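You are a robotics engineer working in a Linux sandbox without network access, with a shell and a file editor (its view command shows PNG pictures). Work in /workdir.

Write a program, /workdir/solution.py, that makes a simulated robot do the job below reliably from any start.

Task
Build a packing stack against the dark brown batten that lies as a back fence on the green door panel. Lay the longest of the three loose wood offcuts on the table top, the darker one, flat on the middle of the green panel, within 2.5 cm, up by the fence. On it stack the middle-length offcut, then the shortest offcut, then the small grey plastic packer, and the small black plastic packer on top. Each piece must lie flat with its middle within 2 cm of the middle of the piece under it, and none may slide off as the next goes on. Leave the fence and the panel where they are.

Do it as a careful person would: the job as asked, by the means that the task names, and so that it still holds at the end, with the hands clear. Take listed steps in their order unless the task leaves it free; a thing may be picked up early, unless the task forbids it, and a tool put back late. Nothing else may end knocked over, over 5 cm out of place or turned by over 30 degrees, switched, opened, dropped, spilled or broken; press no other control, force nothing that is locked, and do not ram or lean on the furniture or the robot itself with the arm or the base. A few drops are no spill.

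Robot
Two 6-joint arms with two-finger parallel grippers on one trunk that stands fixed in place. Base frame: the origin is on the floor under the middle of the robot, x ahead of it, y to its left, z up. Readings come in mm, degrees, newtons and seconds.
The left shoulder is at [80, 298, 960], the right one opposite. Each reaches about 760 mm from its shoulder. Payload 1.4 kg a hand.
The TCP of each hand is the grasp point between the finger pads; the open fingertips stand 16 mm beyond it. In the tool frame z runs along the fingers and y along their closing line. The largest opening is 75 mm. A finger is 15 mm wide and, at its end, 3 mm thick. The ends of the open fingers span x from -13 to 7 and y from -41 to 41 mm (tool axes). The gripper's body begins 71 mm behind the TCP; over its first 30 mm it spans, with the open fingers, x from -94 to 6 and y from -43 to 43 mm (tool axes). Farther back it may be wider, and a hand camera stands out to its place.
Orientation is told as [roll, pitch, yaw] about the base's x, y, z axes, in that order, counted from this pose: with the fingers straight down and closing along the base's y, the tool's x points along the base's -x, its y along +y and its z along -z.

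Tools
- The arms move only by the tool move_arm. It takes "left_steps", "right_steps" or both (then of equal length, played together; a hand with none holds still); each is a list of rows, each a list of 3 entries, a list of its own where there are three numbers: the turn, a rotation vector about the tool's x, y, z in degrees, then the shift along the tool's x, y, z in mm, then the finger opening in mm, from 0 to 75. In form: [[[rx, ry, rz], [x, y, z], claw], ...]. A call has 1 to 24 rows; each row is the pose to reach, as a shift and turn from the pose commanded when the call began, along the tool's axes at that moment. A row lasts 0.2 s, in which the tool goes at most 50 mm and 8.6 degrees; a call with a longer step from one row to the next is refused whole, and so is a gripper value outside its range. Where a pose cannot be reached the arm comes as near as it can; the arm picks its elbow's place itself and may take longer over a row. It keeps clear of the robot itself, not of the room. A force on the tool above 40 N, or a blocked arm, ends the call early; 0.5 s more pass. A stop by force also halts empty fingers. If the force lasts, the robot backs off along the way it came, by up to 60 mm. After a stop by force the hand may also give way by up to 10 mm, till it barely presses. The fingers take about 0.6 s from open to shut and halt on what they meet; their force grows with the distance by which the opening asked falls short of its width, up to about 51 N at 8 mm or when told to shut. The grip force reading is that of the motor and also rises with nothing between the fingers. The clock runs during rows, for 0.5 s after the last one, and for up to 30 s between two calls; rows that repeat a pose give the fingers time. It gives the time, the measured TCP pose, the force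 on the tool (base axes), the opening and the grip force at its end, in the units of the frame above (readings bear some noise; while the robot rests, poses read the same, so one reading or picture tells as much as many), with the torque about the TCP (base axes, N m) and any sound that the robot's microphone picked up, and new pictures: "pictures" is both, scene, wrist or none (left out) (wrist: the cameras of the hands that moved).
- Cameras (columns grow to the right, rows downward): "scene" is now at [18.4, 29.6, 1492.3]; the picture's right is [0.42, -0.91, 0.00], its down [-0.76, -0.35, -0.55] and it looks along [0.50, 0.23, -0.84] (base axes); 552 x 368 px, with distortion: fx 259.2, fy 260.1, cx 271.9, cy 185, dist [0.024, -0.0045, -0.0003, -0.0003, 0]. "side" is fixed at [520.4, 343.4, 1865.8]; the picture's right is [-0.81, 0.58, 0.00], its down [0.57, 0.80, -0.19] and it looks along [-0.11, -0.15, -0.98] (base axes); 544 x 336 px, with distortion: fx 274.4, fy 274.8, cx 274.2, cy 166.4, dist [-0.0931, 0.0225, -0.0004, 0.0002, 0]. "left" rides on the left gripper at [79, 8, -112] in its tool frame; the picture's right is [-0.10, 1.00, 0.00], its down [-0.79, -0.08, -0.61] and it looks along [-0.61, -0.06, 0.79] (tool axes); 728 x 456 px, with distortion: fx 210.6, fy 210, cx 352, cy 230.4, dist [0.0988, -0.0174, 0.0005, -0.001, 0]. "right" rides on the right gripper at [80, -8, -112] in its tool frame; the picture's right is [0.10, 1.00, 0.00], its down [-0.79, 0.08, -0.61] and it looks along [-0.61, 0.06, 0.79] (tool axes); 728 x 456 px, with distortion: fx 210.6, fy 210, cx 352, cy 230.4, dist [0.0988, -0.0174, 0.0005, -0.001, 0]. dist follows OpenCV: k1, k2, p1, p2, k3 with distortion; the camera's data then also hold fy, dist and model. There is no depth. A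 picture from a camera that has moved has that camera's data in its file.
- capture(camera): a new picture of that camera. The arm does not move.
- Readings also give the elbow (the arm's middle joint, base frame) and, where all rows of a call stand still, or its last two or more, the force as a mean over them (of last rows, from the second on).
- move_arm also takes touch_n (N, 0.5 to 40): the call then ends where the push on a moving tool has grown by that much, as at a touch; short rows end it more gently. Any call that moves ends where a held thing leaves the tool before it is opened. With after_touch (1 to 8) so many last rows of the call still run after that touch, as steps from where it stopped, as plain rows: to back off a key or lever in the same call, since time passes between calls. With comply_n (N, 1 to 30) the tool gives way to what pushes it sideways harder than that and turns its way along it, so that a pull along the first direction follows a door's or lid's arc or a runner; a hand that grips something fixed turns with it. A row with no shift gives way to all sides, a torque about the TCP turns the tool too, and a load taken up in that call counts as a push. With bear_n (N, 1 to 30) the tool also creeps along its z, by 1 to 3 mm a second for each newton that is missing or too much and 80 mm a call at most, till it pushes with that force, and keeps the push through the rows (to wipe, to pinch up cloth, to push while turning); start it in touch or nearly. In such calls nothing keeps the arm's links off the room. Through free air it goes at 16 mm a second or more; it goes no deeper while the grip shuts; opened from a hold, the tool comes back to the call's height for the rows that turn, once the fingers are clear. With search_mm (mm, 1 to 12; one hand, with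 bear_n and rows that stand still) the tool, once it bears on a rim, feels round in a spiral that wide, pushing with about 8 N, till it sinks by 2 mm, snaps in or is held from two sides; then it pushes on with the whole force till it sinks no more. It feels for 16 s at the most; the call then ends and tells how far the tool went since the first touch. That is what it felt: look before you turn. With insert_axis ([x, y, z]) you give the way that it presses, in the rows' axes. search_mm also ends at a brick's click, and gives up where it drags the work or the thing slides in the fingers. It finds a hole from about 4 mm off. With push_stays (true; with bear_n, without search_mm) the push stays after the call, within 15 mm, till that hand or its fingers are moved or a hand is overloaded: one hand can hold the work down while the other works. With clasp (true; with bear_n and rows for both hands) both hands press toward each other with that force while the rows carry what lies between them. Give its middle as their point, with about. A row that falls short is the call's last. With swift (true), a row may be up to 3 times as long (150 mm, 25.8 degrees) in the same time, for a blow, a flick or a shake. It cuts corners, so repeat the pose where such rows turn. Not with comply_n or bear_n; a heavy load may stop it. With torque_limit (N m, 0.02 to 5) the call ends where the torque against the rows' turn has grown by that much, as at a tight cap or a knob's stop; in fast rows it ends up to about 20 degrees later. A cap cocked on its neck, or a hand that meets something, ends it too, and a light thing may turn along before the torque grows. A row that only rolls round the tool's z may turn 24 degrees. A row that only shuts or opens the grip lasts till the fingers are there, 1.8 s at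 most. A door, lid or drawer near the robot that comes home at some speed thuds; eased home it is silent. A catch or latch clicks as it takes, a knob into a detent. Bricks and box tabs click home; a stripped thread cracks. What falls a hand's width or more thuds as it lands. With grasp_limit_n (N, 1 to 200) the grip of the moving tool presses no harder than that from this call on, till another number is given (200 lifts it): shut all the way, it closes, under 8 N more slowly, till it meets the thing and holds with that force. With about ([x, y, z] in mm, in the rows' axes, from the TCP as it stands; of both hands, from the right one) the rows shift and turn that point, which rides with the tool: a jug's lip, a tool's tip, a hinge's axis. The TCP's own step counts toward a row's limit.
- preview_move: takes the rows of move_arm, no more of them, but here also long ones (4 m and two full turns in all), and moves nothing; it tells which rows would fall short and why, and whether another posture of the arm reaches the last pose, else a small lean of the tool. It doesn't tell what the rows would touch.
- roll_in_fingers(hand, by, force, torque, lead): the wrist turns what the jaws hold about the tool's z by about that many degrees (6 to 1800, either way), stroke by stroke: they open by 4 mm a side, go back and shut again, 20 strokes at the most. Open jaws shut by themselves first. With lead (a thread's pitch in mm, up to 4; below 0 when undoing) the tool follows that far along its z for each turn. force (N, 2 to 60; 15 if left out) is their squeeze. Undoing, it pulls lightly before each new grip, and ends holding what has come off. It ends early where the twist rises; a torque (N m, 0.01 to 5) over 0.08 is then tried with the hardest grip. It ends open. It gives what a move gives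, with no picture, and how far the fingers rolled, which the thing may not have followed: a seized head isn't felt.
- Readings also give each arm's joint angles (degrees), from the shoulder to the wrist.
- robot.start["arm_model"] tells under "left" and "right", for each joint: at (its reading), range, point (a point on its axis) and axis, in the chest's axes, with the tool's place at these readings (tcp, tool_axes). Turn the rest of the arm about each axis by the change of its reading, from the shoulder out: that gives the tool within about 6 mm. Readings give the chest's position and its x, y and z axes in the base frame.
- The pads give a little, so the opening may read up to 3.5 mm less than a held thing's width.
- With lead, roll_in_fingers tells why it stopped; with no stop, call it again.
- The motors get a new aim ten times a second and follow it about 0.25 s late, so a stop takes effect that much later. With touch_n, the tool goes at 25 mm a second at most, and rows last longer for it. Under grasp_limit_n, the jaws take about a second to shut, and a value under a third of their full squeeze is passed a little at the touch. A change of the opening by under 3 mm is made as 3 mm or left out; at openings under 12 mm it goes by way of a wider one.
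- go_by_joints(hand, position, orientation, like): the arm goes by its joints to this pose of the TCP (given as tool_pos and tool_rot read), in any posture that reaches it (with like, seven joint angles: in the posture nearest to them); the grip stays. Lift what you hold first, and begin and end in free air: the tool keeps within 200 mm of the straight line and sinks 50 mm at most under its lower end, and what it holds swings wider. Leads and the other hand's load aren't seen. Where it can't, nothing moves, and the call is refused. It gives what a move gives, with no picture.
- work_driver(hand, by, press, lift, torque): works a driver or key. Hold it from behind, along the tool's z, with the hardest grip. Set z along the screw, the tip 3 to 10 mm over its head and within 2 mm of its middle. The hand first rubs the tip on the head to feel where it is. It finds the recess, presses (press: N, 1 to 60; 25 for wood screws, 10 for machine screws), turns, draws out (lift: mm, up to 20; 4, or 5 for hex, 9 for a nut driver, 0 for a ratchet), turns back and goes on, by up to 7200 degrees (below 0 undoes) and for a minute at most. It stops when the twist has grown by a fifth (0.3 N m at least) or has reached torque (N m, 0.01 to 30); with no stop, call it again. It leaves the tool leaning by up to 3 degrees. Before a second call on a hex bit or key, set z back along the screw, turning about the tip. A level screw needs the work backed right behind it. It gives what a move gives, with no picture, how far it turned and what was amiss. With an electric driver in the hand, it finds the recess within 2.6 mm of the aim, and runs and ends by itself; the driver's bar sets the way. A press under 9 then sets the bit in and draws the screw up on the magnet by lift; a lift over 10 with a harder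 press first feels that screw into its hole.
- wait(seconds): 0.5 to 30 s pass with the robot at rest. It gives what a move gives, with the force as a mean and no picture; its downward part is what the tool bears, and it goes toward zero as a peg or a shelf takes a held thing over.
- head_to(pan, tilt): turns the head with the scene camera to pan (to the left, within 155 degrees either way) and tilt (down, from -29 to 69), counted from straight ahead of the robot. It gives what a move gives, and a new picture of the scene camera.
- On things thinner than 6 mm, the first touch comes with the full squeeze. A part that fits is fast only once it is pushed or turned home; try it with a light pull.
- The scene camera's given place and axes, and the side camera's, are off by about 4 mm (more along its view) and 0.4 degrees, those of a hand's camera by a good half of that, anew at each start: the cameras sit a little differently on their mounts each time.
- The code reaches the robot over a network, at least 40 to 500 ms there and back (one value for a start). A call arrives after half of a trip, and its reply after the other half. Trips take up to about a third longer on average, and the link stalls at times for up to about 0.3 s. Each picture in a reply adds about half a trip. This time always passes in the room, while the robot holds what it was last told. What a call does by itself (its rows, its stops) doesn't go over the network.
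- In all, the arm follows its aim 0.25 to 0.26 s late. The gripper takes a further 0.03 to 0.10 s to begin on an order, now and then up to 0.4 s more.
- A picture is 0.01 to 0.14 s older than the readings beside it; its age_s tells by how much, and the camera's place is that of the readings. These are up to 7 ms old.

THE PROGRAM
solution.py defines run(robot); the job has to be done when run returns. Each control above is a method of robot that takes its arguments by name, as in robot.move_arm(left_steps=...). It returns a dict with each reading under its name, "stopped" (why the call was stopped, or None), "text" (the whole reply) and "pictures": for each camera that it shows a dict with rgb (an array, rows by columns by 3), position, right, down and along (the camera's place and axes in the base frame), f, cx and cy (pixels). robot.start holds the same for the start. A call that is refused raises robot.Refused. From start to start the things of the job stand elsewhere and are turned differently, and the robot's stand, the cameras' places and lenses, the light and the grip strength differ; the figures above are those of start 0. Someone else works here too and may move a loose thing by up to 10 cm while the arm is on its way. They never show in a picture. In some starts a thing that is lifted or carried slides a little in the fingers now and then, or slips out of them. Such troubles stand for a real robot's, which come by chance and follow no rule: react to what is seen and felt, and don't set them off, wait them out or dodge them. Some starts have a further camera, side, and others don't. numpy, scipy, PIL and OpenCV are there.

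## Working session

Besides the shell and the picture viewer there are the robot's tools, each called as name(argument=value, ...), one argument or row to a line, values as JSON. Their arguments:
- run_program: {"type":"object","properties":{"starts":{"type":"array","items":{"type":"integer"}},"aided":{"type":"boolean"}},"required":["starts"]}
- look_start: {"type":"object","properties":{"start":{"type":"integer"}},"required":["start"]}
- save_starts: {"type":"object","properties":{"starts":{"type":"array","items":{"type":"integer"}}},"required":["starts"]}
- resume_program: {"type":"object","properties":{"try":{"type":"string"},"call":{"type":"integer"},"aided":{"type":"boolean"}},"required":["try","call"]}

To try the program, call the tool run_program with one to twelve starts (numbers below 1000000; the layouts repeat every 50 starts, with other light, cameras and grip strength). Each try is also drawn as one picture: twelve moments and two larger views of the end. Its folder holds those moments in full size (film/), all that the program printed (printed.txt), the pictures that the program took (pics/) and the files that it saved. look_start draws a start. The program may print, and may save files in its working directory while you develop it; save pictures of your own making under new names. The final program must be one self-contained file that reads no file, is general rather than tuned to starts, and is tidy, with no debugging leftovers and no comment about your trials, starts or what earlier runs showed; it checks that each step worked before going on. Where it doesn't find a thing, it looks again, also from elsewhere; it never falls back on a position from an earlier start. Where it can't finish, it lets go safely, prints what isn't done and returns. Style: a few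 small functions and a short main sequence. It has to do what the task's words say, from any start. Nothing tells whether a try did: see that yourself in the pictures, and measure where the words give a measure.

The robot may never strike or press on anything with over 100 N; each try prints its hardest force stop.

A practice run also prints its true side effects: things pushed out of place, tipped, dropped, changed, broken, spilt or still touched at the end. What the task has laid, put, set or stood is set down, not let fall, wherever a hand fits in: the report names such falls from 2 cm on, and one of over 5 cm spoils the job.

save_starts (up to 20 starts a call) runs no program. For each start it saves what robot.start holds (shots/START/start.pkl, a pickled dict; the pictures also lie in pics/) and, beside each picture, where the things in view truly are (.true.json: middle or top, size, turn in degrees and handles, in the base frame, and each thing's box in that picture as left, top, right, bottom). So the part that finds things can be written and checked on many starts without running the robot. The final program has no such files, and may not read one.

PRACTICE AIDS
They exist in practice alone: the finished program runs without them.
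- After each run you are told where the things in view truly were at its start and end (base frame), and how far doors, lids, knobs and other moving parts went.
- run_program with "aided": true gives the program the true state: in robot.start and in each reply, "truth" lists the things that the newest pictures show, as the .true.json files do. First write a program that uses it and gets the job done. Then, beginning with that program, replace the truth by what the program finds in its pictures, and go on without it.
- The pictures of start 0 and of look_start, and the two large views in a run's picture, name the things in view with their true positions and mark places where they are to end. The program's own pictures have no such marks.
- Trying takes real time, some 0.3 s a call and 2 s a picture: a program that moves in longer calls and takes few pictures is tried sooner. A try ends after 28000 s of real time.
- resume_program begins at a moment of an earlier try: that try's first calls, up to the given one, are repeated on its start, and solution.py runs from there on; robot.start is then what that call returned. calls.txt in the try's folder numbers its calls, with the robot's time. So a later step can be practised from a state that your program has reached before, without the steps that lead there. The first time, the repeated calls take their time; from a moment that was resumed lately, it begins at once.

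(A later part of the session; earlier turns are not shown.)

```bash
cd /workdir/dev; ls; wc -l see.py move.py job.py tail.py; cat see.py
```

```text
arm.py
cam.py
exp1.py
exp2.py
exp3.py
exp4.py
exp_base.py
job.py
kin.py
lay.py
loc.py
mk.sh
mont.py
move.py
see.py
see_old.py
snap.py
sol.py
summ.py
t_col.py
t_crop.py
t_find.py
t_loc.py
t_map.py
t_mount.py
t_plan.py
t_reach.py
t_see.py
tail.py
  343 see.py
  121 move.py
  453 job.py
   37 tail.py
  954 total
import copy
from collections import Counter, namedtuple

import cv2
import numpy as np
from scipy.ndimage import map_coordinates, maximum_filter1d, uniform_filter1d
from scipy.spatial.transform import Rotation as Rot

TABLE = 800.0
PANEL, FENCE, FENCE_Y = (296, 176, 16), (300, 42, 35), 61
Kind = namedtuple("Kind", "size tint")
OAK, PLY, PINE = Kind((200, 42, 19), (-.35, .14, .11)), Kind((170, 42, 19), (-.06, .04, .05)), Kind((140, 42, 19), (.34, .01, -.02))
PACKER, BLOCK = Kind((74, 36, 10), (-.35, -.14, -.21)), Kind((102, 68, 30), (.22, .05, .11))
TINT = np.float32([[1 / 3, 1, 0], [1 / 3, -1, 1], [1 / 3, 0, -1]])
RES, RIM = 2.0, 30
BENCH = (650, 1250)
FINGER_EDGES = [((-6.5, 37.5, 11.5), (-25.5, 37.5, -10.5)), ((3.5, 43.3, 11.5), (3.5, 45.7, -4.5)), ((3.5, 46.5, -7.5), (3.5, 56, -31.5))]
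RNG = np.random.default_rng(0)


class Trouble(Exception):
    """A step did not go as meant; the job goes on from a fresh look."""


def frame(shift=(0, 0, 0), turn=(0, 0, 0)):
    """A rigid transform from a shift (mm) and a rotation vector (degrees); both may be arrays of them."""
    shift, turn = np.broadcast_arrays(np.asarray(shift, float), np.asarray(turn, float))
    T = np.zeros(shift.shape[:-1] + (4, 4))
    T[..., :3, :3] = Rot.from_rotvec(turn.reshape(-1, 3), degrees=True).as_matrix().reshape(shift.shape + (3,))
    T[..., :3, 3], T[..., 3, 3] = shift, 1
    return T


def apply(T, points):
    return np.asarray(points, float) @ np.swapaxes(T[..., :3, :3], -1, -2) + (T[..., None, :3, 3] if T.ndim > 2 else T[:3, 3])


def heading(T):
    return np.degrees(np.arctan2(T[1, 0], T[0, 0]))


inv = np.linalg.inv


def climb(score, spread, n=240, rounds=10):
    """Maximise a vectorised score around zero by the cross-entropy method."""
    mean, cov = np.zeros(len(spread)), np.diag(np.square(spread, dtype=float))
    best = mean
    for _ in range(rounds):
        x = RNG.multivariate_normal(mean, cov, n)
        x[0] = best
        s = score(x)
        elite = x[np.argsort(-s)[:n // 12]]
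        best, step, mean = elite[0], elite - mean, elite.mean(0)
        cov = 0.25 * cov + 0.52 * np.cov(elite.T) + 0.23 * step.T @ step / len(elite)
    return best, s.max()


class View:
    def __init__(self, picture):
        self.T = frame(picture["position"])
        self.T[:3, :3] = Rot.from_matrix(np.transpose([picture[k] for k in ("right", "down", "along")])).as_matrix()
        self.f = np.array([picture["f"], picture.get("fy", picture["f"])])
        self.c = np.array([picture["cx"], picture["cy"]])
        self.dist = np.array(picture.get("dist", np.zeros(5)), float)
        self.rgb = np.ascontiguousarray(picture["rgb"])
        self.log = np.log(cv2.GaussianBlur(self.rgb.astype(np.float32), (0, 0), 0.7) + 12)
        self.clear = np.ones(self.rgb.shape[:2], np.float32)

    def project(self, points):
        q = (points - self.T[:3, 3]) @ self.T[:3, :3]
        x, y = (q[..., k] / np.maximum(q[..., 2], 1e-3) for k in (0, 1))
        r = np.minimum(x * x + y * y, 3.5)
        k1, k2, p1, p2, k3 = self.dist
        g = 1 + r * (k1 + r * (k2 + r * k3))
        uv = np.stack([x * g + 2 * p1 * x * y + p2 * (r + 2 * x * x), y * g + p1 * (r + 2 * y * y) + 2 * p2 * x * y], -1)
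        return np.where(r[..., None] < 3.5, uv * self.f + self.c, -99).astype(np.float32)

    def at(self, image, uv):
        """The image's values at an array of pixel places."""
        flat = uv.reshape(-1, uv.shape[-2], 2)
        return cv2.remap(image, flat, None, cv2.INTER_LINEAR).reshape(uv.shape[:-1] + image.shape[2:])

    def shows(self, points, boxes):
        """Which points are in the picture with neither the hand nor one of the boxes before them."""
        return (self.at(self.clear, self.project(points)) > 0.99) & ~hidden(points, self.T[:3, 3], boxes)

    def top_down(self, lo, hi, z=TABLE):
        """The plane at height z seen from above (rows along x), and where the view shows it."""
        x, y = np.meshgrid(np.arange(lo[0], hi[0], RES), np.arange(lo[1], hi[1], RES), indexing="ij")
        points = np.stack([x, y, np.full_like(x, z)], -1)
        uv = self.project(points)
        steep = np.linalg.norm(points - self.T[:3, 3], axis=-1) < 3 * (self.T[2, 3] - z)
        return self.at(self.log, uv), (self.at(self.clear, uv) > 0.99) & steep


def hull_mask(view, points, image, grow=3):
    uv = view.project(points).reshape(-1, 2)
    uv = uv[uv[:, 0] != -99]
    if len(uv) > 2:
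        hull = cv2.convexHull(np.rint(uv).astype(np.int32))
        cv2.fillConvexPoly(image, hull, 0)
        cv2.polylines(image, [hull], True, 0, 2 * grow)


def outline(size, count=24, inset=0.04):
    """Points along the twelve edges of a box: (edge, point, xyz)."""
    corners = np.array([[a, b, c] for a in (-.5, .5) for b in (-.5, .5) for c in (-.5, .5)]) * size
    pairs = [(i, j) for i in range(8) for j in range(i) if i ^ j in (1, 2, 4)]
    t = np.linspace(inset, 1 - inset, count)[:, None]
    return np.array([corners[i] + t * (corners[j] - corners[i]) for i, j in pairs])


def hidden(points, eye, boxes):
    """Which points have one of the boxes, given as (pose, size), between them and the eye."""
    out = np.zeros(points.shape[:-1], bool)
    for T, size in boxes:
        a, e, half = apply(inv(T), points), apply(inv(T), eye), np.array(size) / 2 - 0.3
        near, far = np.sort([(half - a) / (e - a + 1e-9), (-half - a) / (e - a + 1e-9)], axis=0)
        out |= np.maximum(near.max(-1), 0) < np.minimum(far.min(-1), 1)
    return out


def edge_score(view, edges, weight):
    """Strength of the picture's steps across projected edges (candidate, edge, point, xyz), edge by edge."""
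    uv = view.project(edges)
    along = np.gradient(uv, axis=-2)
    normal = along[..., ::-1] * np.float32([1, -1]) / (np.linalg.norm(along, axis=-1, keepdims=True) + 1e-6)
    step = (view.at(view.log, uv + normal) - view.at(view.log, uv - normal)) * weight[..., None]
    parts = step.reshape(step.shape[:-2] + (2, -1, 3)).sum(-2)
    count = weight.reshape(len(weight), 2, -1).sum(-1)
    size = np.linalg.norm(parts, axis=-1) / (count + 1)
    return (np.log1p(size / 0.06) * count).sum(-1) / (weight.sum(-1) + 1e-6)


def align(views, T, model, spread, solids=(), axes=(0, 1, 5)):
    """Move a set of edges along the given axes of its frame till they lie on the pictures' edges."""
    terms = []
    for view in views:
        points = apply(T, model)
        uv = view.project(points)
        seen = view.shows(points, solids)
        length = (np.linalg.norm(np.diff(uv, axis=1), axis=-1) * (seen[:, 1:] & seen[:, :-1])).sum(1)
        keep = (seen.sum(1) > 5) & (length > 4)
        if keep.any():
            terms.append((view, model[keep], np.float32(seen[keep]), np.sqrt(length[keep])))
    if not terms:
        return T, 0.0

    def poses(x):
        step = np.zeros((len(x), 6))
        step[:, axes] = x
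        return T @ frame(step[:, :3], step[:, 3:])

    def score(x):
        P = poses(x)
        total = sum(edge_score(view, apply(P, edges.reshape(-1, 3)).reshape((len(x),) + edges.shape), seen) @ weight
                    for view, edges, seen, weight in terms)
        return total / sum(term[3].sum() for term in terms) - 0.002 * ((x / spread) ** 2).sum(1)

    x, top = climb(score, spread)
    return poses(x[None])[0], top


def fit(views, T, parts, spread, others=(), axes=(0, 1, 5)):
    """Fit a thing made of boxes to the pictures, first roughly, then finely. Gives its pose and a score."""
    model = np.concatenate([apply(P, outline(size)) for P, size in parts])
    for scale in (1.0, 0.3):
        T, score = align(views, T, model, scale * np.array(spread), [(T @ P, s) for P, s in parts] + list(others), axes)
    return T, score


PANEL_PARTS = [(frame(), PANEL), (frame([0, FENCE_Y, (PANEL[2] + FENCE[2]) / 2]), FENCE)]


def find_panel(view):
    lo, hi = np.array([130.0, -700]), np.array([1000.0, 700])
    image, _ = view.top_down(lo, hi, TABLE + PANEL[2])
    green = cv2.blur(image[..., 1] - image[..., 0], (3, 3))
    green = cv2.morphologyEx(np.uint8(green > max(np.sort(green.ravel())[-3000] - 0.12, -0.08)), cv2.MORPH_OPEN, np.ones((9, 9)))
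    _, labels, stats, _ = cv2.connectedComponentsWithStats(green)
    if len(stats) < 2:
        raise Trouble("the green panel is not in sight")
    middle, sides, angle = cv2.minAreaRect(np.float32(np.argwhere(labels == 1 + stats[1:, 4].argmax()) * RES + lo))
    angle += 90 * (sides[0] < sides[1])
    guesses = [frame([*middle, TABLE + PANEL[2] / 2], [0, 0, angle + turn]) @ frame([0, (PANEL[1] - min(sides)) / 2, 0]) for turn in (0, 180)]
    top = np.array([[x, FENCE_Y, PANEL[2] / 2 + FENCE[2]] for x in range(-130, 131, 10)])
    T = min(guesses, key=lambda G: np.median(view.at(view.log, view.project(apply(G, top)[None])).mean(-1)))
    return fit([view], T, PANEL_PARTS, [5, 5, 2])[0]


def mask_boxes(view, boxes):
    """A copy of the view in which the boxes' silhouettes are marked as not clear."""
    view = copy.copy(view)
    view.clear = view.clear.copy()
    for T, size in boxes:
        hull_mask(view, apply(T, outline(size)), view.clear)
    return view


def mask_hand(view, tool, opening):
    """Mark the gripper's own fingers and body in a hand camera's view."""
    for side in (1, -1):
        tip = outline((14, 6, 1)) + [-1, side * (opening / 2 + 3), 15]
        root = outline((55, 26, 1)) + [-17, side * (opening / 2 + 12), -62]
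        hull_mask(view, apply(tool, [tip, root]), view.clear)
    hull_mask(view, apply(tool, outline((104, 100, 45)) + [-42, 0, -82]), view.clear)
    hull_mask(view, apply(tool, outline((70, 70, 90)) + [-40, 0, -135]), view.clear)


def find_bench(view, panel):
    """The bench top's far left corner, where the wood gives way to the two walls."""
    def drop(profile, first):
        return first + np.argmax(np.convolve(profile, np.repeat([-1, 1], 15), "same")[first:-30])

    lo = panel[:2, 3] - [60, 500]
    image = view.top_down(lo, lo + [800, 1400])[0]
    warm = image[..., 0] - image[..., 2]
    left = drop(np.median(warm[:120], axis=0), 350)
    return lo + RES * np.array([drop(np.percentile(warm[:, max(left - 380, 0):left - 220], 70, axis=1), 140), left])


class Bench:
    """The bench top: its bounds, and a map of its grain by which the hands' pictures are placed."""

    def __init__(self, head, panel):
        self.hi = find_bench(head, panel)
        self.lo = self.hi - BENCH
        self.total = self.weight = 0

    def grain(self, view, boxes):
        """The fine pattern of the bare wood in a view, from above, and where there is such wood."""
        image, shown = mask_boxes(view, boxes).top_down(self.lo, self.hi)
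        if shown.sum() < 500:
            raise Trouble("the bench is out of sight")
        warm = cv2.blur(image[..., 0] - image[..., 2], (3, 3))
        wood = np.uint8((warm > 0.6 * np.percentile(warm[shown], 75)) & (image.mean(-1) > np.median(image[shown]) - 0.8))
        view.wood = np.median(image[shown], axis=0)
        wood = np.float32(cv2.erode(cv2.morphologyEx(wood, cv2.MORPH_CLOSE, np.ones((17, 17))), np.ones((3, 3))) * shown)
        view.other = shown & (wood == 0)
        pattern = np.dstack([image.mean(-1), 1.5 * (image[..., 0] - image[..., 2])]) * wood[..., None]
        fine, broad = (cv2.GaussianBlur(pattern, (0, 0), s) / (cv2.GaussianBlur(wood, (0, 0), s)[..., None] + 1e-3) for s in (0.9, 4))
        return (cv2.copyMakeBorder(a, *[RIM] * 4, cv2.BORDER_CONSTANT) for a in (np.tanh((fine - broad) * wood[..., None] / 0.04), wood))

    def learn(self, view, boxes):
        """Blend a placed view into the map; the nearer a spot was seen, the more it counts."""
        grain, wood = self.grain(view, boxes)
        x, y = np.indices(wood.shape) * RES + (self.lo - RIM * RES - view.T[:2, 3])[:, None, None]
        weight = np.float32(wood * 500 ** 2 / (x * x + y * y + (view.T[2, 3] - TABLE) ** 2))
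        self.total, self.weight = self.total + grain * weight[..., None], self.weight + weight
        self.map, self.mapped = self.total / (self.weight[..., None] + 1e-3), self.weight > 0

    def register(self, view, boxes, pivot, reach, spread, h=14):
        """Correct a view's pose so that patches of its grain match the map. Gives the mean match."""
        grain, wood = self.grain(view, boxes)
        both, g = cv2.blur(wood * self.mapped, (2 * h, 2 * h)), h + reach
        cells = g + h * np.argwhere(both[g:-g:h, g:-g:h] > 0.45)
        if len(cells) < 12:
            return 0.0
        match = np.array([cv2.matchTemplate(self.map[i - g:i + g, j - g:j + g], grain[i - h:i + h, j - h:j + h], cv2.TM_CCOEFF_NORMED)
                          for i, j in cells]).clip(0) ** 2
        points = np.c_[self.lo + RES * (cells - RIM - 0.5), np.full(len(cells), TABLE)]

        def change(x):
            return frame(pivot) @ frame(x[:3], x[3:]) @ frame(-pivot)

        def drift(x):
            eye, ends = apply(change(x), view.T[:3, 3]), apply(change(x), points)
            return (eye + (ends - eye) * (TABLE - eye[2]) / (ends - eye)[:, 2:] - points)[:, :2] / RES

        slope = np.array([drift(0.1 * e) * 10 for e in np.eye(6)])

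        def score(x):
            rows, cols = np.einsum("ck,kpa->acp", x, slope) + reach
            index = np.broadcast_to(np.arange(len(cells)), rows.shape)
            return map_coordinates(match, [index, rows, cols], order=1).sum(1) - 0.05 * ((x / spread) ** 2).sum(1)

        x, top = climb(score, spread, 60 * reach + 120, 12)
        view.T = change(x) @ view.T
        return top / len(cells)


def tint_match(view, colours, kind):
    """How well colours from a view, taken against the bench's own, suit a kind of thing: 0 to 1."""
    off = ((colours - view.wood) @ TINT - np.float32(kind.tint)) / np.float32([0.6 if kind is PACKER else 0.3, 0.09, 0.1])
    return np.exp(-0.5 * (off * off).sum(-1))


def scan(views, kind, level, lo, hi, yaws=np.arange(0, 180, 5)):
    """Score every place and yaw of a thing's top face by its edges and colour; gives the best yaw and score per place."""
    maps = [view.top_down(lo, hi, level + kind.size[2]) for view in views]
    shape = maps[0][1].shape
    side = int(np.hypot(*shape))
    length, width = (2 * int(round(s / RES / 2)) for s in kind.size[:2])
    tint = sum(tint_match(view, image, kind) * shown for view, (image, shown) in zip(views, maps)) / (sum(m[1] for m in maps) + 1e-3)
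    scores = []
    for yaw in yaws:
        M = cv2.getRotationMatrix2D((shape[1] / 2, shape[0] / 2), 90 - yaw, 1) + [[0, 0, (side - shape[1]) / 2], [0, 0, (side - shape[0]) / 2]]
        sums, counts = np.zeros((2, 2, side, side), np.float32)
        for image, shown in maps:
            image, shown = cv2.warpAffine(image, M, (side, side)), cv2.erode(cv2.warpAffine(np.float32(shown), M, (side, side)), np.ones((3, 3)))
            for k, (dx, dy, window) in enumerate([(0, 1, (length // 3 | 1, 1)), (1, 0, (1, width - 3))]):
                step = cv2.blur(cv2.Sobel(image, -1, dx, dy, ksize=1) * shown[..., None], window)
                sums[k] += np.log1p(np.sqrt((step * step) @ np.ones(3, np.float32)) / 0.06)
                counts[k] += cv2.blur(shown, window)
        along, across = (sums + 0.1) / (counts + 0.3)
        along = cv2.dilate(along, np.ones((2, 1)))
        along = (along + np.roll(along, length // 3, 1) + np.roll(along, -(length // 3), 1)) / 3
        score = (np.roll(along, width // 2, 0) * np.roll(along, -width // 2, 0) * np.roll(across, length // 2, 1) * np.roll(across, -length // 2, 1)) ** 0.25
        score *= cv2.blur(cv2.warpAffine(np.float32(tint), M, (side, side)), (length - 3, width - 3))
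        scores.append(cv2.warpAffine(score, M, shape[::-1], flags=cv2.WARP_INVERSE_MAP | cv2.INTER_LINEAR))
    return yaws[np.argmax(scores, 0)], np.max(scores, 0)


def likeness(views, T, kind, others=()):
    """How surely a thing lies at a pose: all four edges of its top have to show, round a face of its colour."""
    edges = outline(kind.size)
    edges = apply(T, edges[edges[:, :, 2].min(1) > 0])
    face = apply(T, [[[x, y, 0.5] for x in np.linspace(-0.44, 0.44, 16) for y in (-0.33, 0.33)]] * np.array(kind.size))
    sums, counts = np.zeros((2, 5))
    for view in views:
        near = (200 / np.linalg.norm(T[:3, 3] - view.T[:3, 3])) ** 0.5
        edge_seen, face_seen = (np.float32(view.shows(points, others)) for points in (edges, face))
        values = np.r_[edge_score(view, edges[None], edge_seen)[0],
                       (tint_match(view, view.at(view.log, view.project(face)), kind) * face_seen).sum() / (face_seen.sum() + 1e-6)]
        weights = near * np.r_[edge_seen.mean(1), face_seen.mean()]
        sums, counts = sums + values * weights, counts + weights
    values = (sums + [0.05, 0.05, 0.05, 0.05, 0]) / (counts + 0.05)
    return values[:4].prod() ** 0.25 * values[4] ** 0.5


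def candidates(views, kind, level, lo, hi, others=(), count=4):
    """The likeliest poses of a thing lying on the given level between lo and hi, each with its likeness."""
    pad = int(kind.size[0] / 2 / RES) + 5
    yaw, score = (a[pad:-pad, pad:-pad].copy() for a in scan([mask_boxes(v, others) for v in views], kind, level, lo - RES * pad, hi + RES * pad))
    found = []
    for _ in range(count):
        i, j = np.unravel_index(score.argmax(), score.shape)
        T = frame([*(lo + RES * np.array([i, j])), level + kind.size[2] / 2], [0, 0, yaw[i, j]])
        T = fit(views, T, [(frame(), kind.size)], [3, 2, 2], others)[0]
        found.append((T, likeness(views, T, kind, others)))
        cv2.circle(score, (int(j), int(i)), 9, 0, -1)
    return sorted(found, key=lambda f: -f[1])
```

```bash
cd /workdir/dev; cat move.py; cat tail.py; cat mk.sh; cat snap.py
```

```text
def turn(axis, angle):
    return frame(turn=np.multiply.outer(angle, np.eye(3)[axis]))


def raised(T, height):
    return frame(np.multiply.outer(height, [0, 0, 1])) @ T


def apart(A, B):
    """Distance (mm) and angle (degrees) between two poses."""
    D = inv(A) @ B
    return np.linalg.norm(D[:3, 3]), np.degrees(Rot.from_matrix(D[:3, :3]).magnitude())


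def between(A, B, mm):
    """Poses on the straight way from A to B, close enough together for one row each."""
    D = inv(A) @ B
    steps = int(max(np.divide(apart(A, B), [mm, min(mm / 4, 8)]))) + 1
    t = np.arange(1, steps + 1)[:, None] / steps
    return list(A @ frame(t * D[:3, 3], t * Rot.from_matrix(D[:3, :3]).as_rotvec(degrees=True)))


SHOULDER = {"left": np.array([60.0, 300, 960]), "right": np.array([60.0, -300, 960])}
UPPER, FORE, WRIST, HAND, OFFSET, KINK = 264.0, 252.3, 74.0, 166.3, 44.0, 13.7
LOWER_STOPS, UPPER_STOPS = np.array([[-140, -85, 14, -85, -86, -117], [140, 115, 155, 87, 86, 117]])


def joints(side, T):
    """Azimuth, shoulder, elbow bend, wrist pitch, swing and roll for tool poses; the bend is 0 out of reach."""
    x, z = T[..., :3, 0], T[..., :3, 2]
    c = T[..., :3, 3] - OFFSET * x - HAND * z - SHOULDER[side]
    azimuth = np.arctan2(c[..., 1], c[..., 0])
    local = turn(2, -np.degrees(azimuth)) @ T
    lean, swing = np.arctan2(local[..., 0, 2], -local[..., 2, 2]), np.arcsin(local[..., 1, 2].clip(-1, 1))
    out, up = np.hypot(c[..., 0], c[..., 1]) - 20 - WRIST * np.sin(lean), c[..., 2] + WRIST * np.cos(lean)
    bend = np.arccos(((out ** 2 + up ** 2 - UPPER ** 2 - FORE ** 2) / (2 * UPPER * FORE)).clip(-1, 1))
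    shoulder = np.arctan2(out, up) - np.arctan2(FORE * np.sin(bend), UPPER + FORE * np.cos(bend))
    local = turn(1, np.degrees(lean)) @ local
    roll = np.arctan2(local[..., 0, 1], -local[..., 0, 0])
    return np.degrees(np.stack([azimuth, shoulder, bend, np.pi - lean - shoulder - bend - np.radians(KINK), swing, roll], -1))


def tool_at(side, q):
    azimuth, shoulder, bend, pitch, swing, roll = np.moveaxis(np.asarray(q, float), -1, 0)
    arm = frame(SHOULDER[side]) @ turn(2, azimuth) @ frame([20, 0, 0]) @ turn(1, shoulder) @ frame([0, 0, UPPER]) @ turn(1, bend) @ frame([0, 0, FORE])
    return arm @ turn(1, pitch + KINK) @ frame([0, 0, WRIST]) @ turn(0, -swing) @ turn(2, roll) @ frame([OFFSET, 0, HAND])


def within_reach(side, T):
    return tool_at(side, joints(side, T).clip(LOWER_STOPS, UPPER_STOPS))


class Hand:
    """One arm. Its readings are off by `error`, which pictures measure, and it trails its command."""

    def __init__(self, robot, side):
        self.robot, self.side = robot, side
        self.error, self.opening = frame(), 75
        self.read(robot.start)
        self.command = self.reading
        self.given_eye = self.eye = inv(self.reading) @ View(robot.start["pictures"][side]).T

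    def read(self, reply):
        self.reading = frame(reply[self.side + "_tool_pos"], Rot.from_euler("xyz", reply[self.side + "_tool_rot"], degrees=True).as_rotvec(degrees=True)) @ turn(1, 180)
        self.width = reply[self.side + "_gripper_width"]

    @property
    def pose(self):
        return self.reading @ self.error

    def send(self, commands, mm=25, **options):
        """Run through commanded poses, as far as they can be reached."""
        rows = [self.command]
        for T in commands:
            rows += between(rows[-1], within_reach(self.side, T), mm)
        for first in range(1, len(rows), 24):
            steps = inv(self.command) @ np.array(rows[first:first + 24])
            steps = [[Rot.from_matrix(D[:3, :3]).as_rotvec(degrees=True).tolist(), D[:3, 3].tolist(), float(self.opening)] for D in steps]
            reply = self.robot.move_arm(**{self.side + "_steps": steps}, **options)
            self.read(reply)
            self.command = rows[first:first + 24][-1]
            if reply["stopped"] or "out of reach" in reply["text"]:
                self.command = self.reading
                raise Trouble(f"the {self.side} arm stopped: {reply['stopped'] or 'out of reach'}")

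    def follow(self, poses, mm=25):
        self.send([T @ inv(self.error) for T in poses], mm)

    def settle(self, target, tolerance=2.0, tries=5, mm=12):
        """Lead the command past the target by as much as the arm trails it, till the tool is there."""
        goal = within_reach(self.side, target @ inv(self.error))
        for _ in range(tries):
            distance, angle = apart(self.reading, goal)
            note('settle', (self.reading - goal)[:3, 3], angle, 'lead', (self.command - self.reading)[:3, 3])  #dbg
            if max(distance, 1.5 * angle) < tolerance or apart(self.command, self.reading)[0] > 35:
                break
            self.send([goal @ inv(self.reading) @ self.command], mm)

    def set_opening(self, opening):
        self.opening = opening
        self.send([self.command] * 3)

    def picture(self):
        view = View(self.robot.capture(camera=self.side)["pictures"][self.side])
        self.reading = view.T @ inv(self.given_eye)
        view.T = self.pose @ self.eye
        mask_hand(view, self.pose, self.width)
        return view

    def calibrate(self, views):
        """Find where the camera truly sits on the hand from its views of the open fingers."""
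        for view in views:
            view.T = self.eye
        edges = np.array([np.linspace(a, b, 24) * [1, side, 1] for side in (1, -1) for a, b in FINGER_EDGES])
        bare = [copy.copy(view) for view in views]
        for view in bare:
            view.clear = np.ones_like(view.clear)
        self.eye = inv(align(bare, frame(), edges, [2.2, 2.0, 2.2], axes=(0, 1, 2))[0]) @ self.eye
        note('mount', (self.eye - self.given_eye)[:3, 3])  #dbg


import pickle as _pk, sys as _sys, traceback as _tb, time as _time
np.set_printoptions(precision=1, suppress=True, linewidth=200)
_LOG, _OUT, _SNAP, _T0 = [], [], [], _time.time()
_LIMIT = 1200
class _Stop(BaseException): pass
def note(*a):
    _OUT.append('[%d %.0f] ' % (len(_LOG), _Proxy.clock) + ' '.join('%.2f' % x if isinstance(x, (float, np.floating)) else str(x) for x in a))
    if _Proxy.echo: print(_OUT[-1])
class _Proxy:
    clock, echo = 0, False
    def __init__(s, robot): s._r, s.start, s.Refused = robot, robot.start, robot.Refused
    def __getattr__(s, n):
        def call(**k):
            if _time.time() - _T0 > _LIMIT or len(_LOG) > 700: raise _Stop()
            r = getattr(s._r, n)(**k)
            _Proxy.clock = r.get('clock', _Proxy.clock)
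            c = dict(r); c['pictures'] = {a: dict(p, rgb=cv2.imencode('.png', p['rgb'])[1]) for a, p in r['pictures'].items()}
            _LOG.append((n, k, c))
            if r['stopped']: note('STOPPED', r['stopped'])
            return r
        return call
_place = Job.place
def _snap(job, hand, view):
    v = _place(job, hand, view)
    _SNAP.append(dict(call=len(_LOG), side=hand.side, T=v.T.copy(), pose=hand.pose, reading=hand.reading, eye=hand.eye, width=hand.width, wood=v.wood, png=cv2.imencode('.png', v.rgb)[1], f=v.f, c=v.c, dist=v.dist,
                      panel=job.scene.panel, pieces=dict(job.scene.pieces), held=job.held and job.held[1:], truth=_LOG[-1][2].get('truth'), lo=job.scene.bench.lo))
    return v
Job.place = _snap
_run = run
def run(robot):
    try: _run(_Proxy(robot))
    except BaseException: note(_tb.format_exc()); print(_tb.format_exc()[-200:])
    finally:
        note('real time', _time.time() - _T0)
        _pk.dump((robot.start, _LOG), open('log.pkl', 'wb')); _pk.dump(_SNAP, open('snap.pkl', 'wb')); open('notes.txt', 'w').write('\n'.join(_OUT))
cd /workdir/dev && cat see.py move.py job.py tail.py > ../solution.py && cp ../solution.py sol.py
import sys,pickle,glob,sol
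from sol import *
from mont import mont
def load(run): return pickle.load(open(glob.glob(f'/workdir/runs/{run}*/snap.pkl')[0],'rb'))
def view(s):
    v=View(dict(position=s['T'][:3,3],right=s['T'][:3,0],down=s['T'][:3,1],along=s['T'][:3,2],f=s['f'][0],fy=s['f'][1],cx=s['c'][0],cy=s['c'][1],dist=s['dist'],rgb=cv2.imdecode(s['png'],1)))
    v.wood=s['wood']; mask_hand(v,s['pose'],s['width']); return v
def draw(im,v,T,size,col):
    for e in apply(T,outline(size,12,0)):
        uv=v.project(e); uv=uv[uv[:,0]!=-99]
        if len(uv)>1: cv2.polylines(im,[np.int32(uv*16)],False,col,1,cv2.LINE_AA,4)
def show(run,calls,out='/workdir/v/a.png',cols=3,scale=.85,over=True):
    S=load(run); ims=[]
    for c in calls:
        i=min(range(len(S)),key=lambda i:abs(S[i]['call']-c)); s=S[i]; v=view(s); im=v.rgb[...,::-1].copy()
        if over:
            for P,sz in PANEL_PARTS: draw(im,v,s['panel']@P,sz,(0,255,255))
            for n,T in s['pieces'].items():
                if s['held'] and s['held'][0]==n: T=s['pose']@inv(s['held'][1])
                draw(im,v,T,KINDS[n].size,(255,0,255))
        ims.append(im)
    mont(ims,out,cols,scale,calls)
def truth(run):
    last={}
    for s in load(run):
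        out='';k=0
        for t in s['truth'] or []:
            if 'size' in t and not any(w in t['name'] for w in('pot','tin ')):
                n=t['name'][:3]
                val=(*[int(c) for c in t['centre']],int(t['yaw']),int(t['tilt']))
                if val not in last.setdefault(n,set()): out+=' %s%s'%(n,list(val))
                last[n].add(val)
        if out: print(s['call'],out.replace(', ',','))
if __name__=='__main__':
    if len(sys.argv)==2: truth(sys.argv[1])
    else: show(sys.argv[1],[int(a) for a in sys.argv[2:]])
```

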